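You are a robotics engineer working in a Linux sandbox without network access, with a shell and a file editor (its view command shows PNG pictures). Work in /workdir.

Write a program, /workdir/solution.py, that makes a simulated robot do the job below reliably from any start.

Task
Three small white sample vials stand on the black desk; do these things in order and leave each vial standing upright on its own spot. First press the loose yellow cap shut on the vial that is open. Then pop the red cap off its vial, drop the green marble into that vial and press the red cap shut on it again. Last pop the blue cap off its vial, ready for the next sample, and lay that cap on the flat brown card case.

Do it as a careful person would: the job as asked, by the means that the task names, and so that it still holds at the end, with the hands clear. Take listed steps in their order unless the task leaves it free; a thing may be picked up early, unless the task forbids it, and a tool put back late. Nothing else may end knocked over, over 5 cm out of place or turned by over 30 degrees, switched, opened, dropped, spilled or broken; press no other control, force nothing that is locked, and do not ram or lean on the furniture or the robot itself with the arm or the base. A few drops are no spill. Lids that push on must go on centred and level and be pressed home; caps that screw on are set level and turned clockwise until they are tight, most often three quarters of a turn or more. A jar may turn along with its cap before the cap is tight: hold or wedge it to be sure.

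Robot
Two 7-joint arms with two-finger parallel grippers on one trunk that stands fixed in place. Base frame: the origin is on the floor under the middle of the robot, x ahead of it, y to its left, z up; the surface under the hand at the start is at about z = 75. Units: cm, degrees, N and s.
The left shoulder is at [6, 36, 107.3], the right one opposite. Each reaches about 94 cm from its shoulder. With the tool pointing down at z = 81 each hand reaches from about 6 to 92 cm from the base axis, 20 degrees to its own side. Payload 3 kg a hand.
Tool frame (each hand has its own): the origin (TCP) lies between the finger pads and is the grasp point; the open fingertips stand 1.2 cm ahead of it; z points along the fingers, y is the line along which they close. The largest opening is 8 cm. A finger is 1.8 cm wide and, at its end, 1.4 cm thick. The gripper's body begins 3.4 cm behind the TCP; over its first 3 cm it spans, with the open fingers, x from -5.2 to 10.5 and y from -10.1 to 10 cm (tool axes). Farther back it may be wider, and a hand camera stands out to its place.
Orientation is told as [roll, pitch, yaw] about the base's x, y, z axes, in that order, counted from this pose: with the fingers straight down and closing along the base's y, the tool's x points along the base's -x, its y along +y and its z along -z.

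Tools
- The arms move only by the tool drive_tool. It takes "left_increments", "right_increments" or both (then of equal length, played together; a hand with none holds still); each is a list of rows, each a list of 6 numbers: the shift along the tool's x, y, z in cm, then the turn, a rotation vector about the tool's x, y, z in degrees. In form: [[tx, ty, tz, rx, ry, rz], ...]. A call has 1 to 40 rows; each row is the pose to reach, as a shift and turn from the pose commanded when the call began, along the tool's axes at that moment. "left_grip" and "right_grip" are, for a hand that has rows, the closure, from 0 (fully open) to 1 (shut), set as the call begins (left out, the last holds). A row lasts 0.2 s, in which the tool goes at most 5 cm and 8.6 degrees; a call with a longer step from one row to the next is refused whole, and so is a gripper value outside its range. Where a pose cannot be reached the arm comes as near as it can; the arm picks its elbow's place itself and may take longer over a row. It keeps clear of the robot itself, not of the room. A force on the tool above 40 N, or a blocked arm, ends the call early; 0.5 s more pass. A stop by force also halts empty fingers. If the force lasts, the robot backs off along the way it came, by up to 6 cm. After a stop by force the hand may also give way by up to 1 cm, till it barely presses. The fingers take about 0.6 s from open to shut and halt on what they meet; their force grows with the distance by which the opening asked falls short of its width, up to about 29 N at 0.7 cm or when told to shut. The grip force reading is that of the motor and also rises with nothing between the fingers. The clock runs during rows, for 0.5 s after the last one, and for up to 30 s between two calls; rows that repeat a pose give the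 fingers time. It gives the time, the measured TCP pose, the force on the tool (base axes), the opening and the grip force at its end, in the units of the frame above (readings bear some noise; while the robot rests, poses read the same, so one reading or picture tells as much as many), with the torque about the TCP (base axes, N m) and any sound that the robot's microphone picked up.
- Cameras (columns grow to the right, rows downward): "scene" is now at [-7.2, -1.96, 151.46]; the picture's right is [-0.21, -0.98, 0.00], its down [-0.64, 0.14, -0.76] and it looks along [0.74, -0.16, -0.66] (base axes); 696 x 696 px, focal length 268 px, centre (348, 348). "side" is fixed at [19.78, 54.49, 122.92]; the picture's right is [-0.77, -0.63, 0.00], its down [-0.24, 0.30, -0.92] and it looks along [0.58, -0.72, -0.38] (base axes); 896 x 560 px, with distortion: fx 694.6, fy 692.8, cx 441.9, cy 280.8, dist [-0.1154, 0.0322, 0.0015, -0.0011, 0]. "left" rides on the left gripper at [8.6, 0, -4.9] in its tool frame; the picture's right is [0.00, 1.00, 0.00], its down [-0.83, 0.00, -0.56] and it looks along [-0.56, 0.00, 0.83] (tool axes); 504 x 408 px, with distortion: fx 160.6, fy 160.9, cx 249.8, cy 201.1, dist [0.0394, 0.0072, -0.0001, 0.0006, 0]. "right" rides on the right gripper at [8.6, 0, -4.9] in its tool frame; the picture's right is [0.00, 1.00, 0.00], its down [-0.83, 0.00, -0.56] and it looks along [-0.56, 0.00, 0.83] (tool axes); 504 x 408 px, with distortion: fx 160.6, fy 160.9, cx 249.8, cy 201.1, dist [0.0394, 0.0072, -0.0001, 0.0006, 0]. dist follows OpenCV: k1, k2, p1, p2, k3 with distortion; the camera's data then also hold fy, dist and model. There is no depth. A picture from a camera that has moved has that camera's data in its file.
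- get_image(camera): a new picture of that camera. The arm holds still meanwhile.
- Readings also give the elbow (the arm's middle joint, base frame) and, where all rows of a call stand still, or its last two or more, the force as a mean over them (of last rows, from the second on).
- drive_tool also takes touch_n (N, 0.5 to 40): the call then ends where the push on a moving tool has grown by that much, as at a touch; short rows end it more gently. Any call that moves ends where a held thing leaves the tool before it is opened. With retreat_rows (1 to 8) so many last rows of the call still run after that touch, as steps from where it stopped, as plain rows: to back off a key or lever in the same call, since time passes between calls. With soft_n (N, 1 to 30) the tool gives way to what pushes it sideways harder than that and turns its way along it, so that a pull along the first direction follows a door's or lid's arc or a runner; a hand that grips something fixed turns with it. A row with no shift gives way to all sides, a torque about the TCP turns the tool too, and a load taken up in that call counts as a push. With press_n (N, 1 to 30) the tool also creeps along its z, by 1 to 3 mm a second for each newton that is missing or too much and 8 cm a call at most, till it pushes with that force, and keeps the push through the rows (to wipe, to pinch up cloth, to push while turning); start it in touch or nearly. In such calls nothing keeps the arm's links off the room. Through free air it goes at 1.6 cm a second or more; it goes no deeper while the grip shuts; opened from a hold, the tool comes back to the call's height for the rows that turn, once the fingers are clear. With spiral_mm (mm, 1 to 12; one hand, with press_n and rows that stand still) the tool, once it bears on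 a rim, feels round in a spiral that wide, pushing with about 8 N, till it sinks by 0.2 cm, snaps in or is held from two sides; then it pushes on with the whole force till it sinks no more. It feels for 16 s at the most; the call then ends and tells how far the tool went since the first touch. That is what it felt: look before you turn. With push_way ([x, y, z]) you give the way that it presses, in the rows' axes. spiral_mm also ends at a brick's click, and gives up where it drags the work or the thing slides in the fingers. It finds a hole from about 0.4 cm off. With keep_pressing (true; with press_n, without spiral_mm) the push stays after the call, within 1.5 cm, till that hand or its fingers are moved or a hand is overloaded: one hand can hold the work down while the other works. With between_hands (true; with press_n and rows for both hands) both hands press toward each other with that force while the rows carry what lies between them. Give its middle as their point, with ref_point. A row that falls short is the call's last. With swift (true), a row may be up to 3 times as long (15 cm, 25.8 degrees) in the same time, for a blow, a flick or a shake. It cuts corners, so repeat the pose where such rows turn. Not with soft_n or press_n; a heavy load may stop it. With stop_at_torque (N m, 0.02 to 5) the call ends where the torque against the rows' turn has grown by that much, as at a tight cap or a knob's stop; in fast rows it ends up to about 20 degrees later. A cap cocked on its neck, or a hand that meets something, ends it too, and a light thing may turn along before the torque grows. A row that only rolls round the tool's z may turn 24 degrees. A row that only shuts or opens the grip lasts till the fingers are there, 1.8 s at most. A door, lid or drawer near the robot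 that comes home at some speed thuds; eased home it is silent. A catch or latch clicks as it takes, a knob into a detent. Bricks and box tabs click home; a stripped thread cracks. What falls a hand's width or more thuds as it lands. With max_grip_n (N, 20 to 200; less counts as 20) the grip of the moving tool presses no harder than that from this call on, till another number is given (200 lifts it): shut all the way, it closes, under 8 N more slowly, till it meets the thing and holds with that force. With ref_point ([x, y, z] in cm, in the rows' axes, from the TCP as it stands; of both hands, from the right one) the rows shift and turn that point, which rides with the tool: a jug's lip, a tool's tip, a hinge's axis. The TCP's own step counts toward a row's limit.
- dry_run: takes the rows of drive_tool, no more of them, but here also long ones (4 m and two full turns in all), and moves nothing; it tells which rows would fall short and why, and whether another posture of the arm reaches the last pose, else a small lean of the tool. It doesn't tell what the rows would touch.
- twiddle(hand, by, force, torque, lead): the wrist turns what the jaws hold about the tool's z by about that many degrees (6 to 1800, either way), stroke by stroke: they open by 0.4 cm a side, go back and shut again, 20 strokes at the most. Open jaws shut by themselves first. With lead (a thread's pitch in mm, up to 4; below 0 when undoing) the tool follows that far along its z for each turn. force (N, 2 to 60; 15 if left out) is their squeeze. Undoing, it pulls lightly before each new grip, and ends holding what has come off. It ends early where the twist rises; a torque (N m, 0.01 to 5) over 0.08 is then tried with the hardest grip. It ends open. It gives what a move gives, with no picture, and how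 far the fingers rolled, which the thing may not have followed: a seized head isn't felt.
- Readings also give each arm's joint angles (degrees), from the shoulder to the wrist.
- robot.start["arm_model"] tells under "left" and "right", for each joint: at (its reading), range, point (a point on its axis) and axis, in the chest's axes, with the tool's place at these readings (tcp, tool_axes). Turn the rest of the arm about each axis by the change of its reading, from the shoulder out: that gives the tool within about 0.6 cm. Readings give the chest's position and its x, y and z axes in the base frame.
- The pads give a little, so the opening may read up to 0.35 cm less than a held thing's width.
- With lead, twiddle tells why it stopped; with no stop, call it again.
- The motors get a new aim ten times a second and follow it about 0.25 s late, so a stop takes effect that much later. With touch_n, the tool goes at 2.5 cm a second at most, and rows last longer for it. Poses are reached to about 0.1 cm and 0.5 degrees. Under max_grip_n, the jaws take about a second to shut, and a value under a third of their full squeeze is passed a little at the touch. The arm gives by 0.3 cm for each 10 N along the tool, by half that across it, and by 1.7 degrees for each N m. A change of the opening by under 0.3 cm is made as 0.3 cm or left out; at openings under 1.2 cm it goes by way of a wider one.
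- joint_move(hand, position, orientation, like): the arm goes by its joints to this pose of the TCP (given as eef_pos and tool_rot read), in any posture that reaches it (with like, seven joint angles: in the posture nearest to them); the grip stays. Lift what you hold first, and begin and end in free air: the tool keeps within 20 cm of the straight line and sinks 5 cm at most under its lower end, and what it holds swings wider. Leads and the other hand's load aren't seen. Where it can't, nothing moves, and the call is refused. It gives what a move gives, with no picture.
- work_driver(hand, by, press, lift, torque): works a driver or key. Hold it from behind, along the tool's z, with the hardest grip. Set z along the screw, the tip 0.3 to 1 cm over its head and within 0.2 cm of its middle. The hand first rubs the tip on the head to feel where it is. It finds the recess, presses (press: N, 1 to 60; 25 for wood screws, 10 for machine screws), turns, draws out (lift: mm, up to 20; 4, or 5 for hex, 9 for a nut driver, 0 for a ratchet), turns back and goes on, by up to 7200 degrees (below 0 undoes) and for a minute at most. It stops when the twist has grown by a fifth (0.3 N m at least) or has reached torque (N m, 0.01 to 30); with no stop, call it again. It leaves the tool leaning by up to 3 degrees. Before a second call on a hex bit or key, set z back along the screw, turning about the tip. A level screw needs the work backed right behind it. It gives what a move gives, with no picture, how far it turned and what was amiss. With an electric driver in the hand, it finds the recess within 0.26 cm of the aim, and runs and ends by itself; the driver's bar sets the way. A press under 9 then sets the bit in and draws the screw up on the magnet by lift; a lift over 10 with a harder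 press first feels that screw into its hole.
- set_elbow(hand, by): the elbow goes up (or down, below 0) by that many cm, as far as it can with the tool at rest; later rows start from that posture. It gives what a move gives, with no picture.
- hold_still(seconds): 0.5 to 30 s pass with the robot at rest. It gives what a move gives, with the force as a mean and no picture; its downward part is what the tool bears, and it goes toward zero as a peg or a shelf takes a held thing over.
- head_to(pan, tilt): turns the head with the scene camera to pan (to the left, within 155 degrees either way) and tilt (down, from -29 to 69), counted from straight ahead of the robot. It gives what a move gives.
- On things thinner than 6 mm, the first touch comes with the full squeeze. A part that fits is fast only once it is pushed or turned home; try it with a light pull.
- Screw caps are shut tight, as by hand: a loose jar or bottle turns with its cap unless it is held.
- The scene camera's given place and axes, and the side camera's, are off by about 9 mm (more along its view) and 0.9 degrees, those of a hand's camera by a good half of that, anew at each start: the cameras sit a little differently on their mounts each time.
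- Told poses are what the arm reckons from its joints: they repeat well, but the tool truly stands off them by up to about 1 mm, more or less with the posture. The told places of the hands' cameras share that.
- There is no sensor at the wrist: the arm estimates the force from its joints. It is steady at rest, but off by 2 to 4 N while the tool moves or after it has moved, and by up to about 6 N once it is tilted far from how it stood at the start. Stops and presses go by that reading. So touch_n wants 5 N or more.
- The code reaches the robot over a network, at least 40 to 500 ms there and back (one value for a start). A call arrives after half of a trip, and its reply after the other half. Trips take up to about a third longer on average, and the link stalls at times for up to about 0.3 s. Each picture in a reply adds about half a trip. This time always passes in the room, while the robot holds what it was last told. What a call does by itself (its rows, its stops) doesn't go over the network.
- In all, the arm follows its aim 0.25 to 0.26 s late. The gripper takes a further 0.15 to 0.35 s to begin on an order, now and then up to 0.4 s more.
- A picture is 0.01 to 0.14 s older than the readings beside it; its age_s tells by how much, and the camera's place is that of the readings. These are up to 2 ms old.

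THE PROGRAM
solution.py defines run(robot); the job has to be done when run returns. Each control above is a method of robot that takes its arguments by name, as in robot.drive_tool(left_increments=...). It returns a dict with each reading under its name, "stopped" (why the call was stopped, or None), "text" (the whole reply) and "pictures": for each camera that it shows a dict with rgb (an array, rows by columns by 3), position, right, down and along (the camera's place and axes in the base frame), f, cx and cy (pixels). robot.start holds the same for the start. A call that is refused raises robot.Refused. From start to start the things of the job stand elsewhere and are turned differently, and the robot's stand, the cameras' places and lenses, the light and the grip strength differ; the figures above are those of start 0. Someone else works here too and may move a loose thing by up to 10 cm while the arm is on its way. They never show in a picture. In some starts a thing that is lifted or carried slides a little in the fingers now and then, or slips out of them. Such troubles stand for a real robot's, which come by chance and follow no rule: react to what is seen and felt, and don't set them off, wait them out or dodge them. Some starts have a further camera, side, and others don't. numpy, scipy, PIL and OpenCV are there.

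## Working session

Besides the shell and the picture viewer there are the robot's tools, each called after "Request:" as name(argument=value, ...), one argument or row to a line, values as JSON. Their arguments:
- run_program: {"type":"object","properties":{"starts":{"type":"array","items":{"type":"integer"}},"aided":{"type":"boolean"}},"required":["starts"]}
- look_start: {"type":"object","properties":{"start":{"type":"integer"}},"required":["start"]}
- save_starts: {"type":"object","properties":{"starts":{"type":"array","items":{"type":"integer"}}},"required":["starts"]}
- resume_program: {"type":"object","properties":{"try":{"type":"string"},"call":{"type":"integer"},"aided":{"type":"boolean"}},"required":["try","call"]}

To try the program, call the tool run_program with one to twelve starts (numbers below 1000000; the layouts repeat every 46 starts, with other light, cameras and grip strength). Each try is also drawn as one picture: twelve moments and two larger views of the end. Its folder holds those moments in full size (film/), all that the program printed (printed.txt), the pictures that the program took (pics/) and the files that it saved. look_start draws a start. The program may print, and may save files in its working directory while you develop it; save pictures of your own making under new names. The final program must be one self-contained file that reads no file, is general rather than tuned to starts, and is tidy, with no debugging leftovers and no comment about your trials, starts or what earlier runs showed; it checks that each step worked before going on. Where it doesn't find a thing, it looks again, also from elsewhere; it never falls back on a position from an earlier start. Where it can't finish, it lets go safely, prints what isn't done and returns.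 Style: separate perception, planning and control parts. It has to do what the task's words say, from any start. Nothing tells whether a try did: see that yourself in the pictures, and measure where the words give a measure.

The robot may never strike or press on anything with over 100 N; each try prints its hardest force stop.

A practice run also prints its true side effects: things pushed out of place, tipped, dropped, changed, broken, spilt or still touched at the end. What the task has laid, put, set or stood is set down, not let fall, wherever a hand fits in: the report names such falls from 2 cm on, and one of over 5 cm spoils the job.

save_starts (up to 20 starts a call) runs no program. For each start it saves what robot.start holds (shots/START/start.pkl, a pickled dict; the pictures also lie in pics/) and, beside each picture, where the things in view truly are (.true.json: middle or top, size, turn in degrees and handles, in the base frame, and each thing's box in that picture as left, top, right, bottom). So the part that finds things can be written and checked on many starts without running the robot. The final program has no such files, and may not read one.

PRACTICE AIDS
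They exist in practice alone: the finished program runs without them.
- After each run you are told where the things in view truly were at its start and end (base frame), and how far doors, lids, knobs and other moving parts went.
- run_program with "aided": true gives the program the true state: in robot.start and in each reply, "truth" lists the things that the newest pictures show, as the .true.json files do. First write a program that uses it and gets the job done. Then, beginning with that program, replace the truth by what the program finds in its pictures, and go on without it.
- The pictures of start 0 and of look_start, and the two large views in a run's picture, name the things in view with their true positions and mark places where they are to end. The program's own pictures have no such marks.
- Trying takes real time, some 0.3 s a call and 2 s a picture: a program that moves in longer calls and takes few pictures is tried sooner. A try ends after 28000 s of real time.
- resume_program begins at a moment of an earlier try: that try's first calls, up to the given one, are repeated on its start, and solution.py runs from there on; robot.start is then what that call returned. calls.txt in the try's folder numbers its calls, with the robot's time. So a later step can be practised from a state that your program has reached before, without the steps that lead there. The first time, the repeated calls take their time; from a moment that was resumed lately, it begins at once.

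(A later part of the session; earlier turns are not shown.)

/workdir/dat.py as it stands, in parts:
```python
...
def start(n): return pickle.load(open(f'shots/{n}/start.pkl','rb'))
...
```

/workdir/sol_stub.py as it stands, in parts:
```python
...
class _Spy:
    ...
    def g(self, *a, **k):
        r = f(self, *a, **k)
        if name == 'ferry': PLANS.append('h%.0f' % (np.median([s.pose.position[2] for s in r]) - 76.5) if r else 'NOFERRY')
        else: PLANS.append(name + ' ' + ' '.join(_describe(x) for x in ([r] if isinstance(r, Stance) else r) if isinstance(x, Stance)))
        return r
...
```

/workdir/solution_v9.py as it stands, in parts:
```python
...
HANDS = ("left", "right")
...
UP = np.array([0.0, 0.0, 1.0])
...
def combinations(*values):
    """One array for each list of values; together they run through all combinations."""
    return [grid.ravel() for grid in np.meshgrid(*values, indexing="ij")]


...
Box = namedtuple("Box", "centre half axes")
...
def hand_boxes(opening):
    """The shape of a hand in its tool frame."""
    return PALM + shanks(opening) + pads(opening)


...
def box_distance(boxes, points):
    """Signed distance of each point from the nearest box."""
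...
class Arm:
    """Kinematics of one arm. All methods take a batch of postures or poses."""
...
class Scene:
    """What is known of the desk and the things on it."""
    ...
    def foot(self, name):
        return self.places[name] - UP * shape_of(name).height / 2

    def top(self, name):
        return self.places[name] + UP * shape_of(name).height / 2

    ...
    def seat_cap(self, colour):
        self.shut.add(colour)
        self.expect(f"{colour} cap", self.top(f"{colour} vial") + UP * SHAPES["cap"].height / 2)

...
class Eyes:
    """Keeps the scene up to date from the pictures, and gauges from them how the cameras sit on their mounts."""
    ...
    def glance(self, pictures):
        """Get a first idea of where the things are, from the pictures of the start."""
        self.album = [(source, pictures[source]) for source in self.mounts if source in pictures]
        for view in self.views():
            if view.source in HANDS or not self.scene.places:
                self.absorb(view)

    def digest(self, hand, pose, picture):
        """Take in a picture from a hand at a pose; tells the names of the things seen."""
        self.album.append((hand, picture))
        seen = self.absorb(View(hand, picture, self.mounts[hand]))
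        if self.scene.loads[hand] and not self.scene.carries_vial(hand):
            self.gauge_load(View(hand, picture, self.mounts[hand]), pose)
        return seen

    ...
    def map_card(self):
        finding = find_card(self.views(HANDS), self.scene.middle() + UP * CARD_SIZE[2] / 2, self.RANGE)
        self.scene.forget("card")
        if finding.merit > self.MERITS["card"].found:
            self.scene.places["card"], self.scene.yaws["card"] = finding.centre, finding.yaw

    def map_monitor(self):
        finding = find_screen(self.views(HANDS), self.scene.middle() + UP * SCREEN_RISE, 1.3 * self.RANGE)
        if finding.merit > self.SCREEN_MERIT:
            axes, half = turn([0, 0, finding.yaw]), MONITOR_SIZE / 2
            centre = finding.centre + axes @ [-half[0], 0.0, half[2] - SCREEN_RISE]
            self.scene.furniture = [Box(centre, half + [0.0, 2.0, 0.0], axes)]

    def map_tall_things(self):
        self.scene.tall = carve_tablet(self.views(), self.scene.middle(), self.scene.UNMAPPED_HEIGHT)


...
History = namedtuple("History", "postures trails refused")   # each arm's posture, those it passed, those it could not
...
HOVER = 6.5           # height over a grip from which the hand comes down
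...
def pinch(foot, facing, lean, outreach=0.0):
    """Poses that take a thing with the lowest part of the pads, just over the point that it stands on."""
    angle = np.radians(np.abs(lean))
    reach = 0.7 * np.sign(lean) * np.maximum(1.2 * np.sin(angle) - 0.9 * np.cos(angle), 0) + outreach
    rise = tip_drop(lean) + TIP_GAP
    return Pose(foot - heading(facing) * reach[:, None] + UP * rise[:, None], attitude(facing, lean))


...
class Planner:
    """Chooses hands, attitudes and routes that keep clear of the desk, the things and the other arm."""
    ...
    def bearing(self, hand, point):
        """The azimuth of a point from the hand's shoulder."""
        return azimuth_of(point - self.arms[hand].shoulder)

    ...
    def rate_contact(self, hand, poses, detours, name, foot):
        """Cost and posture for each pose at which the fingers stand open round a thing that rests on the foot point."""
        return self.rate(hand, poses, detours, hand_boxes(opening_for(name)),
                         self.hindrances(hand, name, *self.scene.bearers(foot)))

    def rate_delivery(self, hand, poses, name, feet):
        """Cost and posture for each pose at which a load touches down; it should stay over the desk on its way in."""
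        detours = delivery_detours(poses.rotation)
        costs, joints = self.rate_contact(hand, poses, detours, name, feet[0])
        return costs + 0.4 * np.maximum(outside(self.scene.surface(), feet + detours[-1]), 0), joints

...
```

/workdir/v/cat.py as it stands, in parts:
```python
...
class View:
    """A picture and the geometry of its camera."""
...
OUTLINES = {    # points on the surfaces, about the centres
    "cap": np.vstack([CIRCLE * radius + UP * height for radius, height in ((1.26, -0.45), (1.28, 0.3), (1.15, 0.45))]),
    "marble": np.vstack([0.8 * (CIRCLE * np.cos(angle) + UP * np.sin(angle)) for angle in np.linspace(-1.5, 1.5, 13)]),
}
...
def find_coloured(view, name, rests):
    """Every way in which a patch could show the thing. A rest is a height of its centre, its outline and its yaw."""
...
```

View /workdir/v/a.png

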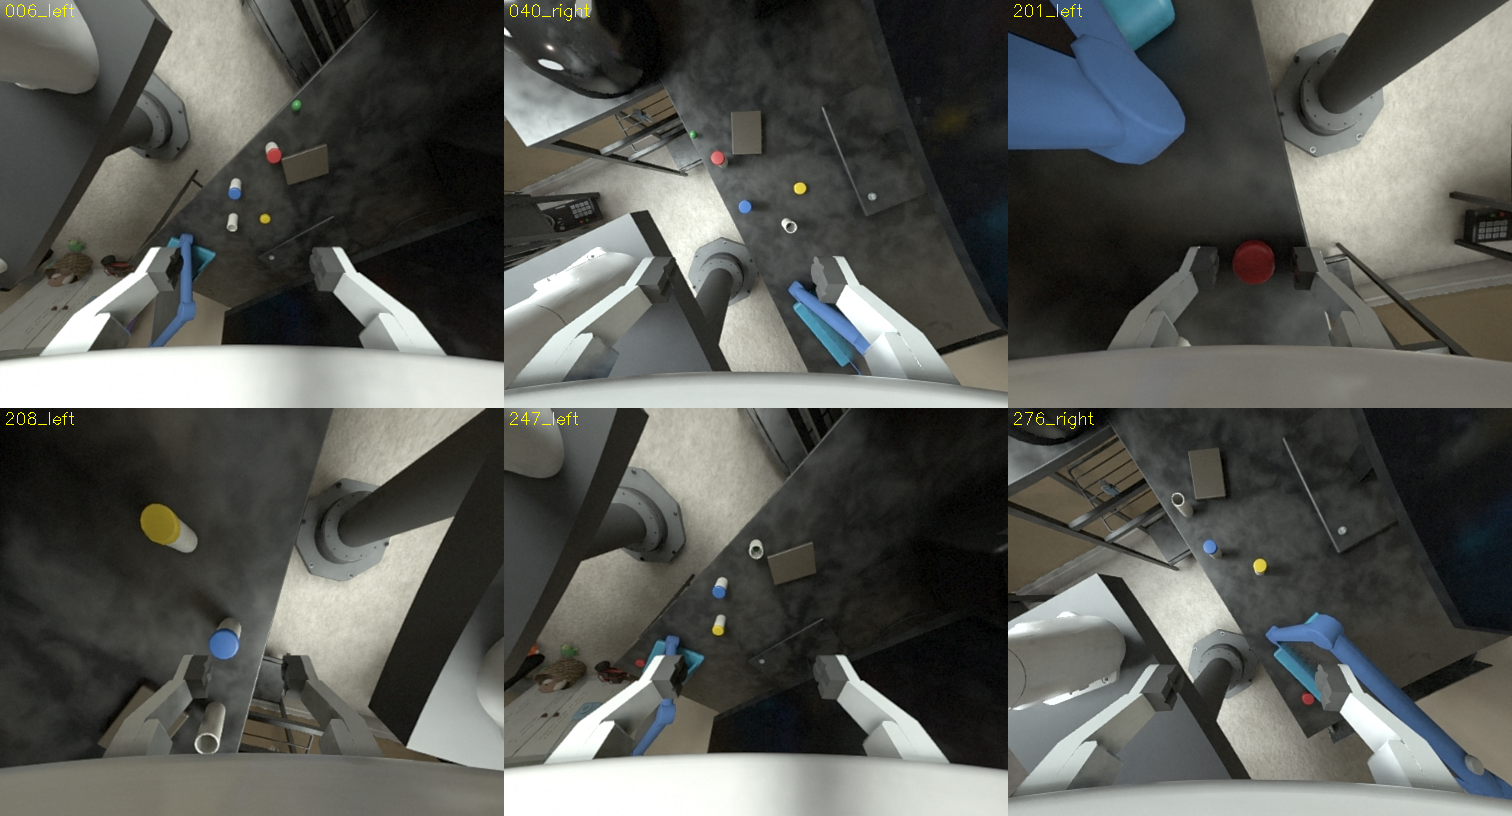

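```bash
cd /workdir && sed -n 190,310p src/p2_vision.py; cat > /tmp/dbg5.py <<'EOF'
import sys,pickle,glob,json,time,numpy as np,cv2
sys.path.insert(0,'/workdir'); np.set_printoptions(suppress=True,precision=1,linewidth=200)
from solution_v9 import *
def load(f):
    j=json.load(open(f[:-4]+'.json')); p={k:np.array(v) if isinstance(v,list) else v for k,v in j.items()}
    p['rgb']=cv2.imread(f)[...,::-1]; return p
r='/workdir/runs/030_start126171/pics/'; e=Eyes(); sc=e.scene
e.glance({s:load(r+f'000_{s}.png') for s in ('left','right','scene')})
for n in '006_left 011_left 013_left 018_left 028_right 031_right 034_right 040_right'.split(): e.digest(n[4:],None,load(r+n+'.png'))
e.map_card(); e.map_monitor(); e.map_tall_things()
for n in '053_left 057_left'.split(): e.digest(n[4:],None,load(r+n+'.png'))
e.map_tall_things(); sc.homes=dict(sc.places)
pickle.dump(dict(places=dict(sc.places),yaws=sc.yaws,tall=sc.tall,furniture=[tuple(b) for b in sc.furniture]),open('/tmp/scene126171.pkl','wb'))
print(sc.places,len(sc.tall)); d=np.linalg.norm(sc.tall-[41.7,0,75.45],axis=1); print(sc.tall[np.argsort(d)[:8]])
for z in range(76,98,2): m=(abs(sc.tall[:,2]-z)<=1)&(abs(sc.tall[:,1])<4); print(z, m.any() and (sc.tall[m,0].min().round(1),sc.tall[m,0].max().round(1)))
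EOF
python /tmp/dbg5.py
```

```text
    for merit, probes in zip(merits, np.rint(templates[..., :2] / cell).astype(int) + margin):
        for probe in probes:
            bright, *flanks = (plans[:, i:i + size, j:j + size] for i, j in probe)
            votes = np.tanh(bright - np.max(flanks, axis=0))
            merit += np.nansum(votes, axis=0) / np.maximum(np.isfinite(votes).sum(axis=0), len(plans) / 2) / len(probes)
    return points[margin:-margin, margin:-margin].reshape(-1, 3), merits.reshape(len(templates), -1)


def brightness(view, blur):
    return np.log(cv2.GaussianBlur(view.rgb.mean(axis=2), (0, 0), blur) + 8)


def rim_template(flank):
    return (CIRCLE[:, None] * (RIM_RADIUS + np.array([[0.0], [-flank], [flank]])))[None]


def find_rim(view, around, reach):
    """The best finding of an open vial, by the bright ring of its mouth, round a point at the height of that."""
    images = [(view, brightness(view, 0.5))]
    flank = np.clip(2.2 * view.resolution(around), 0.25, 0.5)
    points, merits = match_templates(images, 0.08, around, reach, 0.12, rim_template(flank))
    finer, sharpness = match_templates(images, 3.0, points[merits.argmax()], 0.4, 0.02, rim_template(0.7 * flank))
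    return Finding(finer[sharpness.argmax()] - UP * SHAPES["vial"].height / 2, merits.max())


def card_templates(yaws):
    sides = [(sign * np.eye(3)[axis], np.eye(3)[1 - axis]) for axis in (0, 1) for sign in (-1, 1)]
    probes = np.array([[(normal + step * along) * CARD_SIZE / 2 + normal * flank for flank in (-0.55, 0.65, 1.1)]
                       for normal, along in sides for step in np.linspace(-0.8, 0.8, 7)])
    return np.array([probes @ turn([0, 0, yaw]).T for yaw in yaws])


def warmth(view):
    smooth = cv2.GaussianBlur(view.rgb, (0, 0), 1.2)
    return np.clip((smooth[..., 0] - smooth[..., 2]) / (smooth.mean(axis=2) + 8), -0.3, 0.7)


def find_card(views, around, reach):
    """The best finding of the card case, a rectangle of a warmer colour than the desk, round a point at its height."""
    images = [(view, np.where(own_hand_mask(view), np.nan, warmth(view))) for view in views]
    yaws = np.arange(0.0, 180.0, 10.0)
    points, merits = match_templates(images, 0.04, around, reach, 0.3, card_templates(yaws))
    template, index = np.unravel_index(merits.argmax(), merits.shape)
    yaws = yaws[template] + np.arange(-12.0, 12.1, 2.0)
    points, sharpness = match_templates(images, 0.15, points[index], 0.9, 0.1, card_templates(yaws))
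    weights = softmax(sharpness / 0.01)
    return Finding(weights.sum(axis=0) @ points, merits.max(), weights.sum(axis=1) @ yaws)


def card_merit(view, centre, yaw):
    """How well one picture bears out that the card case lies as given."""
    return match_templates([(view, warmth(view))], 0.04, centre, 0.4, 0.15, card_templates([yaw]))[1].max()


def screen_templates(yaws, half_length, flank):
    probes = np.array([[(across * flank, along * half_length, 0) for across in (1, -1)]
                       for along in np.linspace(-1, 1, 15)])
    return np.array([probes @ turn([0, 0, yaw]).T for yaw in yaws])


def find_screen(views, around, reach):
    """The best finding of the lower edge of a dark screen that faces a point at its height; yaw is the way it faces."""
    images = [(view, np.where(own_hand_mask(view), np.nan, brightness(view, 1.5))) for view in views]
    yaws, half_length = np.arange(0.0, 360.0, 3.0), MONITOR_SIZE[1] / 2
    points, merits = match_templates(images, 0.2, around, reach, 0.7, screen_templates(yaws, half_length - 5, 1.2), 15)
    merits[heading(yaws) @ (around - points).T < 10] = 0
    template, index = np.unravel_index(merits.argmax(), merits.shape)
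    yaws = yaws[template] + np.arange(-3.0, 3.1, 0.6)
    points, sharpness = match_templates(images, 0.2, points[index], 14, 0.25,
                                        screen_templates(yaws, half_length - 2, 0.5), 15)
    weights = softmax(sharpness / 0.01)
    return Finding(weights.sum(axis=0) @ points, merits.max(), weights.sum(axis=1) @ yaws)


# ---- the tablet, by its colour from many sides ----

def tablet_mask(view, slack):
    """1 where the picture shows the blue of the tablet and its stand, widened by some pixels; dim mirrorings are 0."""
    smooth = cv2.GaussianBlur(view.rgb, (0, 0), 1.0)
    mask = hue_mask(smooth, 208.0, 0.45, 0.35) & (chroma(smooth, 208.0)[0] > 0.07 * np.percentile(smooth, 97))
    return cv2.dilate(mask, np.ones((2 * slack + 1,) * 2, np.uint8)).astype(np.float32)


def carve_tablet(views, middle, height):
    """Points on the hull of the tablet: of the space over the desk that looks blue from wherever it is seen.

    A picture counts against a place only where it is bright enough to tell, or else half.
    """
    cell = 0.8
    ticks = [np.arange(-48.0, 48.1, cell)] * 2 + [np.arange(0.6, height, cell)]
    cells = np.indices([len(tick) for tick in ticks]).reshape(3, -1).T
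    points, ayes, noes = middle + np.column_stack(combinations(*ticks)), np.zeros(len(cells)), np.zeros(len(cells))
    for view in views:
        if view.source in HANDS:
            pixels = view.project(points)
            blue = sample(np.where(own_hand_mask(view), np.nan, tablet_mask(view, 1)), pixels)
            dark = sample(view.rgb.max(axis=2), pixels) < 0.12 * np.percentile(view.rgb, 97)
            ayes, noes = ayes + (blue >= 0.1), noes + (blue < 0.1) * np.where(dark, 0.5, 1.0)
            cells, points, ayes, noes = (values[noes < 1] for values in (cells, points, ayes, noes))
    for view in views:
        if view.source not in HANDS:
            ayes += 2 * (sample(tablet_mask(view, 3), view.project(points)) > 0.1)
    solid = ayes >= 4 + 6 * noes
    grid = np.zeros([len(tick) for tick in ticks], bool)
    grid[tuple(cells[solid].T)] = True
    parts = label(binary_dilation(grid, iterations=2))[0][tuple(cells[solid].T)]
    bodies = [points[solid][parts == part] for part in np.unique(parts)]
    return np.vstack([np.zeros((0, 3))] + [hull_points(body, 1.5) for body in bodies
                                           if len(body) > 100 and np.ptp(body[:, 2]) > 2 * SHAPES["vial"].height])


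def hull_points(points, spacing):
    """Evenly spread points on the convex hull of the given ones, its corners first."""
    hull = ConvexHull(points, qhull_options="QJ")
    shares = np.array([(a, b, 1 - a - b) for a, b in itertools.product(np.linspace(0, 1, 21), repeat=2) if a + b <= 1])
    spread = np.vstack([points[hull.vertices], (shares @ points[hull.simplices]).reshape(-1, 3)])
    return spread[np.unique(spread // spacing, axis=0, return_index=True)[1]]
{'yellow cap': array([53.8, 37. , 75.5]), 'red cap': array([40.9, 50. , 79.4]), 'blue cap': array([41.4, 39. , 79.4]), 'marble': array([38. , 57.7, 75.8]), 'yellow vial': array([47.7, 31. , 77. ]), 'card': array([48.8, 52.7, 75.6]), 'red vial': array([40.9, 50. , 77. ]), 'blue vial': array([41.4, 39. , 77. ])} 801
[[42.8  1.3 76.2]
 [42.7  2.  75.6]
 [43.5 -1.2 76.4]
 [43.5 -1.3 76.4]
 [43.5 -0.4 77.2]
 [43.2  1.5 77.8]
 [43.5  0.4 78. ]
 [43.6  0.1 78. ]]
76 (np.float64(42.2), np.float64(49.8))
78 (np.float64(42.8), np.float64(51.3))
80 (np.float64(43.5), np.float64(52.5))
82 (np.float64(43.7), np.float64(53.7))
84 (np.float64(44.6), np.float64(54.5))
86 (np.float64(45.0), np.float64(55.0))
88 (np.float64(45.9), np.float64(55.5))
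90 (np.float64(46.4), np.float64(55.5))
92 (np.float64(47.1), np.float64(55.5))
94 (np.float64(47.9), np.float64(55.5))
96 (np.float64(49.0), np.float64(53.9))
```

```bash
cd /workdir && cat > /tmp/dbg6.py <<'EOF'
import sys,pickle,numpy as np
sys.path.insert(0,'/workdir'); np.set_printoptions(suppress=True,precision=1,linewidth=200)
from solution_v9 import *
import glob
st=pickle.load(open(sorted(glob.glob('/workdir/runs/*_start85/start.pkl'))[-1],'rb')); d=pickle.load(open('/tmp/scene126171.pkl','rb'))
sc=Scene(); sc.places.update(d['places']); sc.homes=dict(d['places']); sc.yaws.update(d['yaws']); sc.tall=d['tall']; sc.furniture=[Box(*b) for b in d['furniture']]
sc.shut={'yellow','blue'}; sc.seat_cap('yellow'); sc.places['marble']=sc.places['red vial']-.8*UP
arms={h:Arm(st,h) for h in HANDS}; pl=Planner(arms,sc,History({h:np.array(st[h+'_joint angles']) for h in HANDS},{h:[] for h in HANDS},{h:[] for h in HANDS}))
name='red cap'; sc.places[name]=np.array([41.7,0,75.45]); foot=sc.foot(name)
for h in HANDS:
    f,l=combinations(pl.bearing(h,foot)+pl.SWINGS,pl.GRIP_LEANS); P=pinch(foot,f,l,0*f); c=pl.rate_contact(h,P,[UP*HOVER],name,foot)[0]
    loc=np.einsum('nji,nkj->nki',P.rotation,sc.tall[None]-P.position[:,None]); g=box_distance(hand_boxes(4.6),loc).min(axis=1)
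    print(h,'finite',np.isfinite(c).sum(),'best',c.min(),'largest hand gap to hull points',g.max().round(2),f[g.argmax()].round(),l[g.argmax()])
    if np.isfinite(c).any(): print([(round(f[i]),l[i],round(c[i])) for i in np.argsort(c)[:6]])
    s,pl_=combinations(pl.SWINGS,pl.GRIP_LEANS); goal=sc.top('red vial'); print('  deliver',pl.rate_delivery(h,pinch(goal,pl.bearing(h,goal)+s,pl_),name,goal[None])[0].reshape(-1,13).min(axis=0))
EOF
python /tmp/dbg6.py; ls runs/030_start40/pics/*.png | xargs -n1 basename | tr '\n' ' '
```

```text
left finite 0 best inf largest hand gap to hull points 0.44 21.0 51.0
  deliver [1.  0.6 0.5 0.4 0.2 0.2 0.1 0.1 0.1 0.1 0.1 0.3 0.7]
right finite 0 best inf largest hand gap to hull points 0.47 375.0 51.0
  deliver [inf inf inf inf inf inf inf inf inf inf inf inf inf]
000_left.png 000_right.png 000_scene.png 000_side.png 007_left.png 011_left.png 015_left.png 023_left.png 030_right.png 034_right.png 038_right.png 041_right.png 045_right.png 054_right.png 063_right.png 066_right.png 068_right.png 075_right.png 078_right.png 091_right.png 098_right.png 101_right.png 103_right.png 110_left.png 113_left.png 115_left.png 135_right.png 142_right.png 155_left.png 157_left.png 159_left.png 162_left.png 169_left.png 180_right.png 182_right.png 185_right.png 190_right.png 193_right.png 198_right.png 205_right.png 216_left.png 218_left.png 220_left.png 224_left.png 228_left.png 239_left.png 252_right.png 255_right.png 257_right.png 262_left.png 264_left.png 266_left.png 287_right.png 290_right.png 296_right.png 304_right.png 
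```

```bash
cd /workdir && python - <<'EOF'
import cv2,numpy as np
r='runs/030_start40/pics/'
ims=[]
for n in ('155_left','157_left','159_left','162_left','169_left','180_right'):
    im=(255*(cv2.imread(r+n+'.png')/255.)**.7).astype(np.uint8); cv2.putText(im,n,(4,16),0,.55,(0,255,255),1); ims.append(im)
cv2.imwrite('v/a.png',np.vstack([np.hstack(ims[:3]),np.hstack(ims[3:])]))
EOF
cat > /tmp/v.py <<'EOF'
import sys; sys.path.insert(0,'/workdir')
from replay import *
import json
def load(f):
    j=json.load(open(f[:-4]+'.json')); p={k:np.array(v) if isinstance(v,list) else v for k,v in j.items()}
    p['rgb']=cv2.imread(f)[...,::-1]; return View('left',p,np.zeros(6))
F=[f for f in sorted(glob.glob('/workdir/runs/030_start40/pics/*.png')) if 'left' in f or 'right' in f]
for f in F:
    if not 100<int(f.split('/')[-1][:3])<190: continue
    v=load(f); fs=find_coloured(v,'marble',[(75.8,OUTLINES['marble'],None)])
    b=max(fs,key=lambda x:x.merit,default=None)
    print(f[-13:],v.told.position.round(0),b and (b.centre.round(1),round(b.merit,2)))
EOF
python /tmp/v.py
```

```text
101_right.png [68.  9. 92.] None
103_right.png [68.  9. 90.] None
/110_left.png [68. 15. 94.] None
/113_left.png [68. 15. 88.] (array([65. ,  2.4, 75.8]), np.float64(0.55))
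/115_left.png [68. 10. 88.] (array([61. ,  7. , 75.8]), np.float64(0.35))
135_right.png [74.  6. 87.] None
142_right.png [72.  4. 89.] (array([64.3,  2.1, 75.8]), np.float64(0.34))
/155_left.png [74.  6. 86.] (array([64.9,  2.5, 75.8]), np.float64(0.56))
/157_left.png [73.  6. 81.] (array([64.6,  2.4, 75.8]), np.float64(0.37))
/159_left.png [74.  6. 79.] (array([63.3,  2.3, 75.8]), np.float64(0.17))
/162_left.png [74.  6. 86.] (array([64.9,  2.5, 75.8]), np.float64(0.47))
/169_left.png [60.  5. 94.] (array([64.8,  2.5, 75.8]), np.float64(0.83))
180_right.png [59. -2. 89.] (array([64.9,  2.3, 75.8]), np.float64(0.88))
182_right.png [59. -2. 85.] (array([64.9,  2.2, 75.8]), np.float64(0.84))
185_right.png [59. -2. 83.] (array([64.9,  2.2, 75.8]), np.float64(0.78))
```

View /workdir/v/a.png

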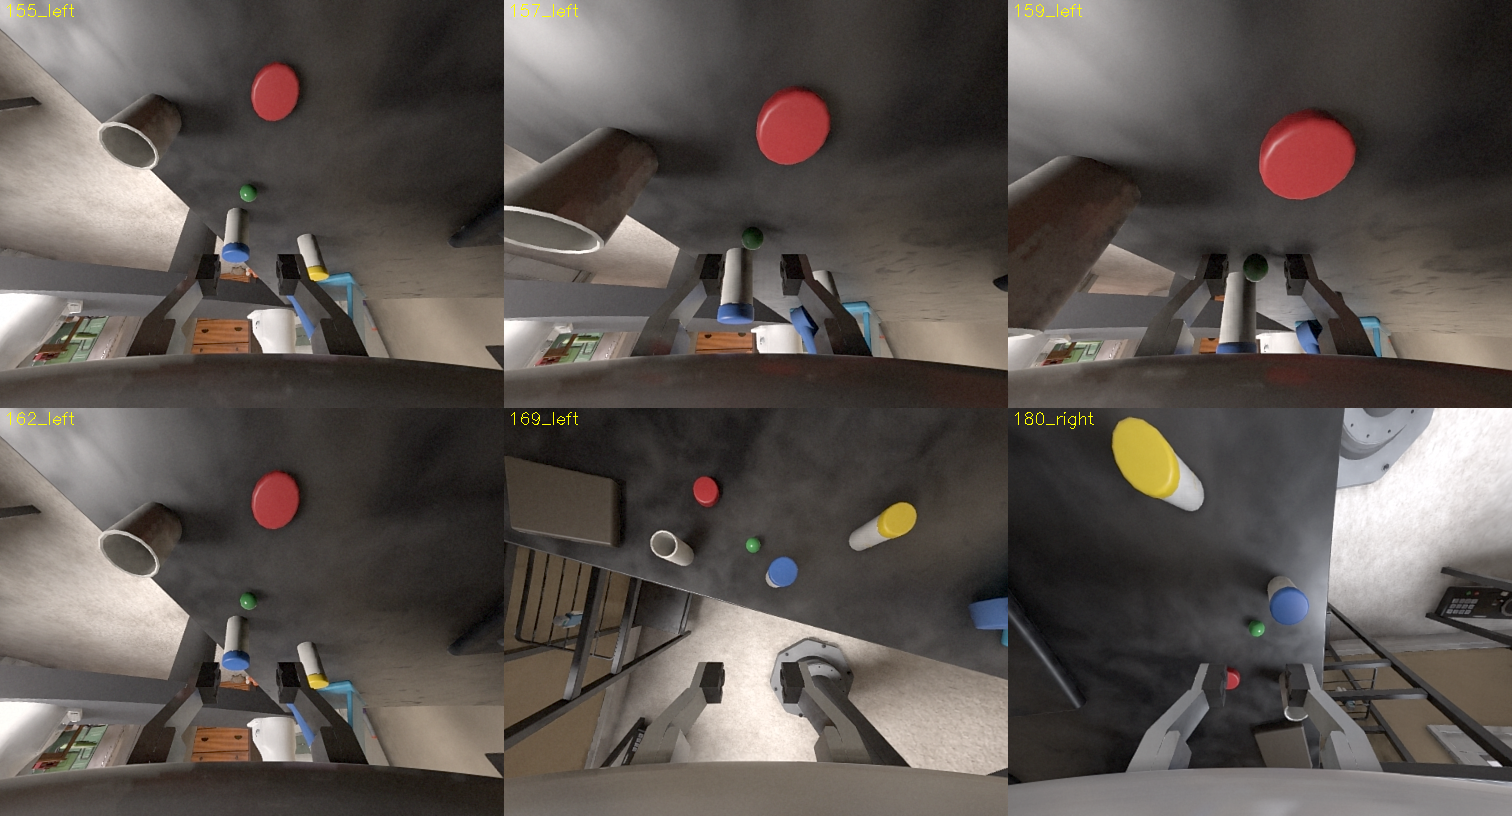

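```bash
cd /workdir && md5sum solution.py solution_v9.py && grep -nE "DEV|pickle|open\(|truth|np\.load|imread|imwrite|sleep" solution.py; python -c "import solution; print('imports ok', callable(solution.run))"; for d in runs/029_* runs/030_*; do echo "$(basename $d): $(tail -n 1 $d/printed.txt | cut -c1-60) [$(grep -c Setback $d/printed.txt) setbacks]"; done
```

```text
0c50b5201a9183e80bfb6cb76c8d6162  solution.py
0c50b5201a9183e80bfb6cb76c8d6162  solution_v9.py
imports ok True
029_start127: The job is done. [0 setbacks]
029_start131: The job is done. [0 setbacks]
029_start76: The job is done. [0 setbacks]
029_start77: The job is done. [0 setbacks]
029_start78: The job is done. [0 setbacks]
029_start79: The job is done. [0 setbacks]
029_start80: The job is done. [0 setbacks]
029_start82: The job is done. [0 setbacks]
029_start83: The job is done. [0 setbacks]
029_start84: The job is done. [0 setbacks]
030_start126171: Not done: press the red cap shut; pop the blue cap off; lay  [9 setbacks]
030_start240648: The job is done. [0 setbacks]
030_start40: The job is done. [1 setbacks]
030_start41: The job is done. [0 setbacks]
030_start42: The job is done. [0 setbacks]
030_start43: The job is done. [0 setbacks]
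030_start44: The job is done. [0 setbacks]
030_start45: The job is done. [0 setbacks]
030_start742891: The job is done. [0 setbacks]
030_start979189: The job is done. [0 setbacks]
```

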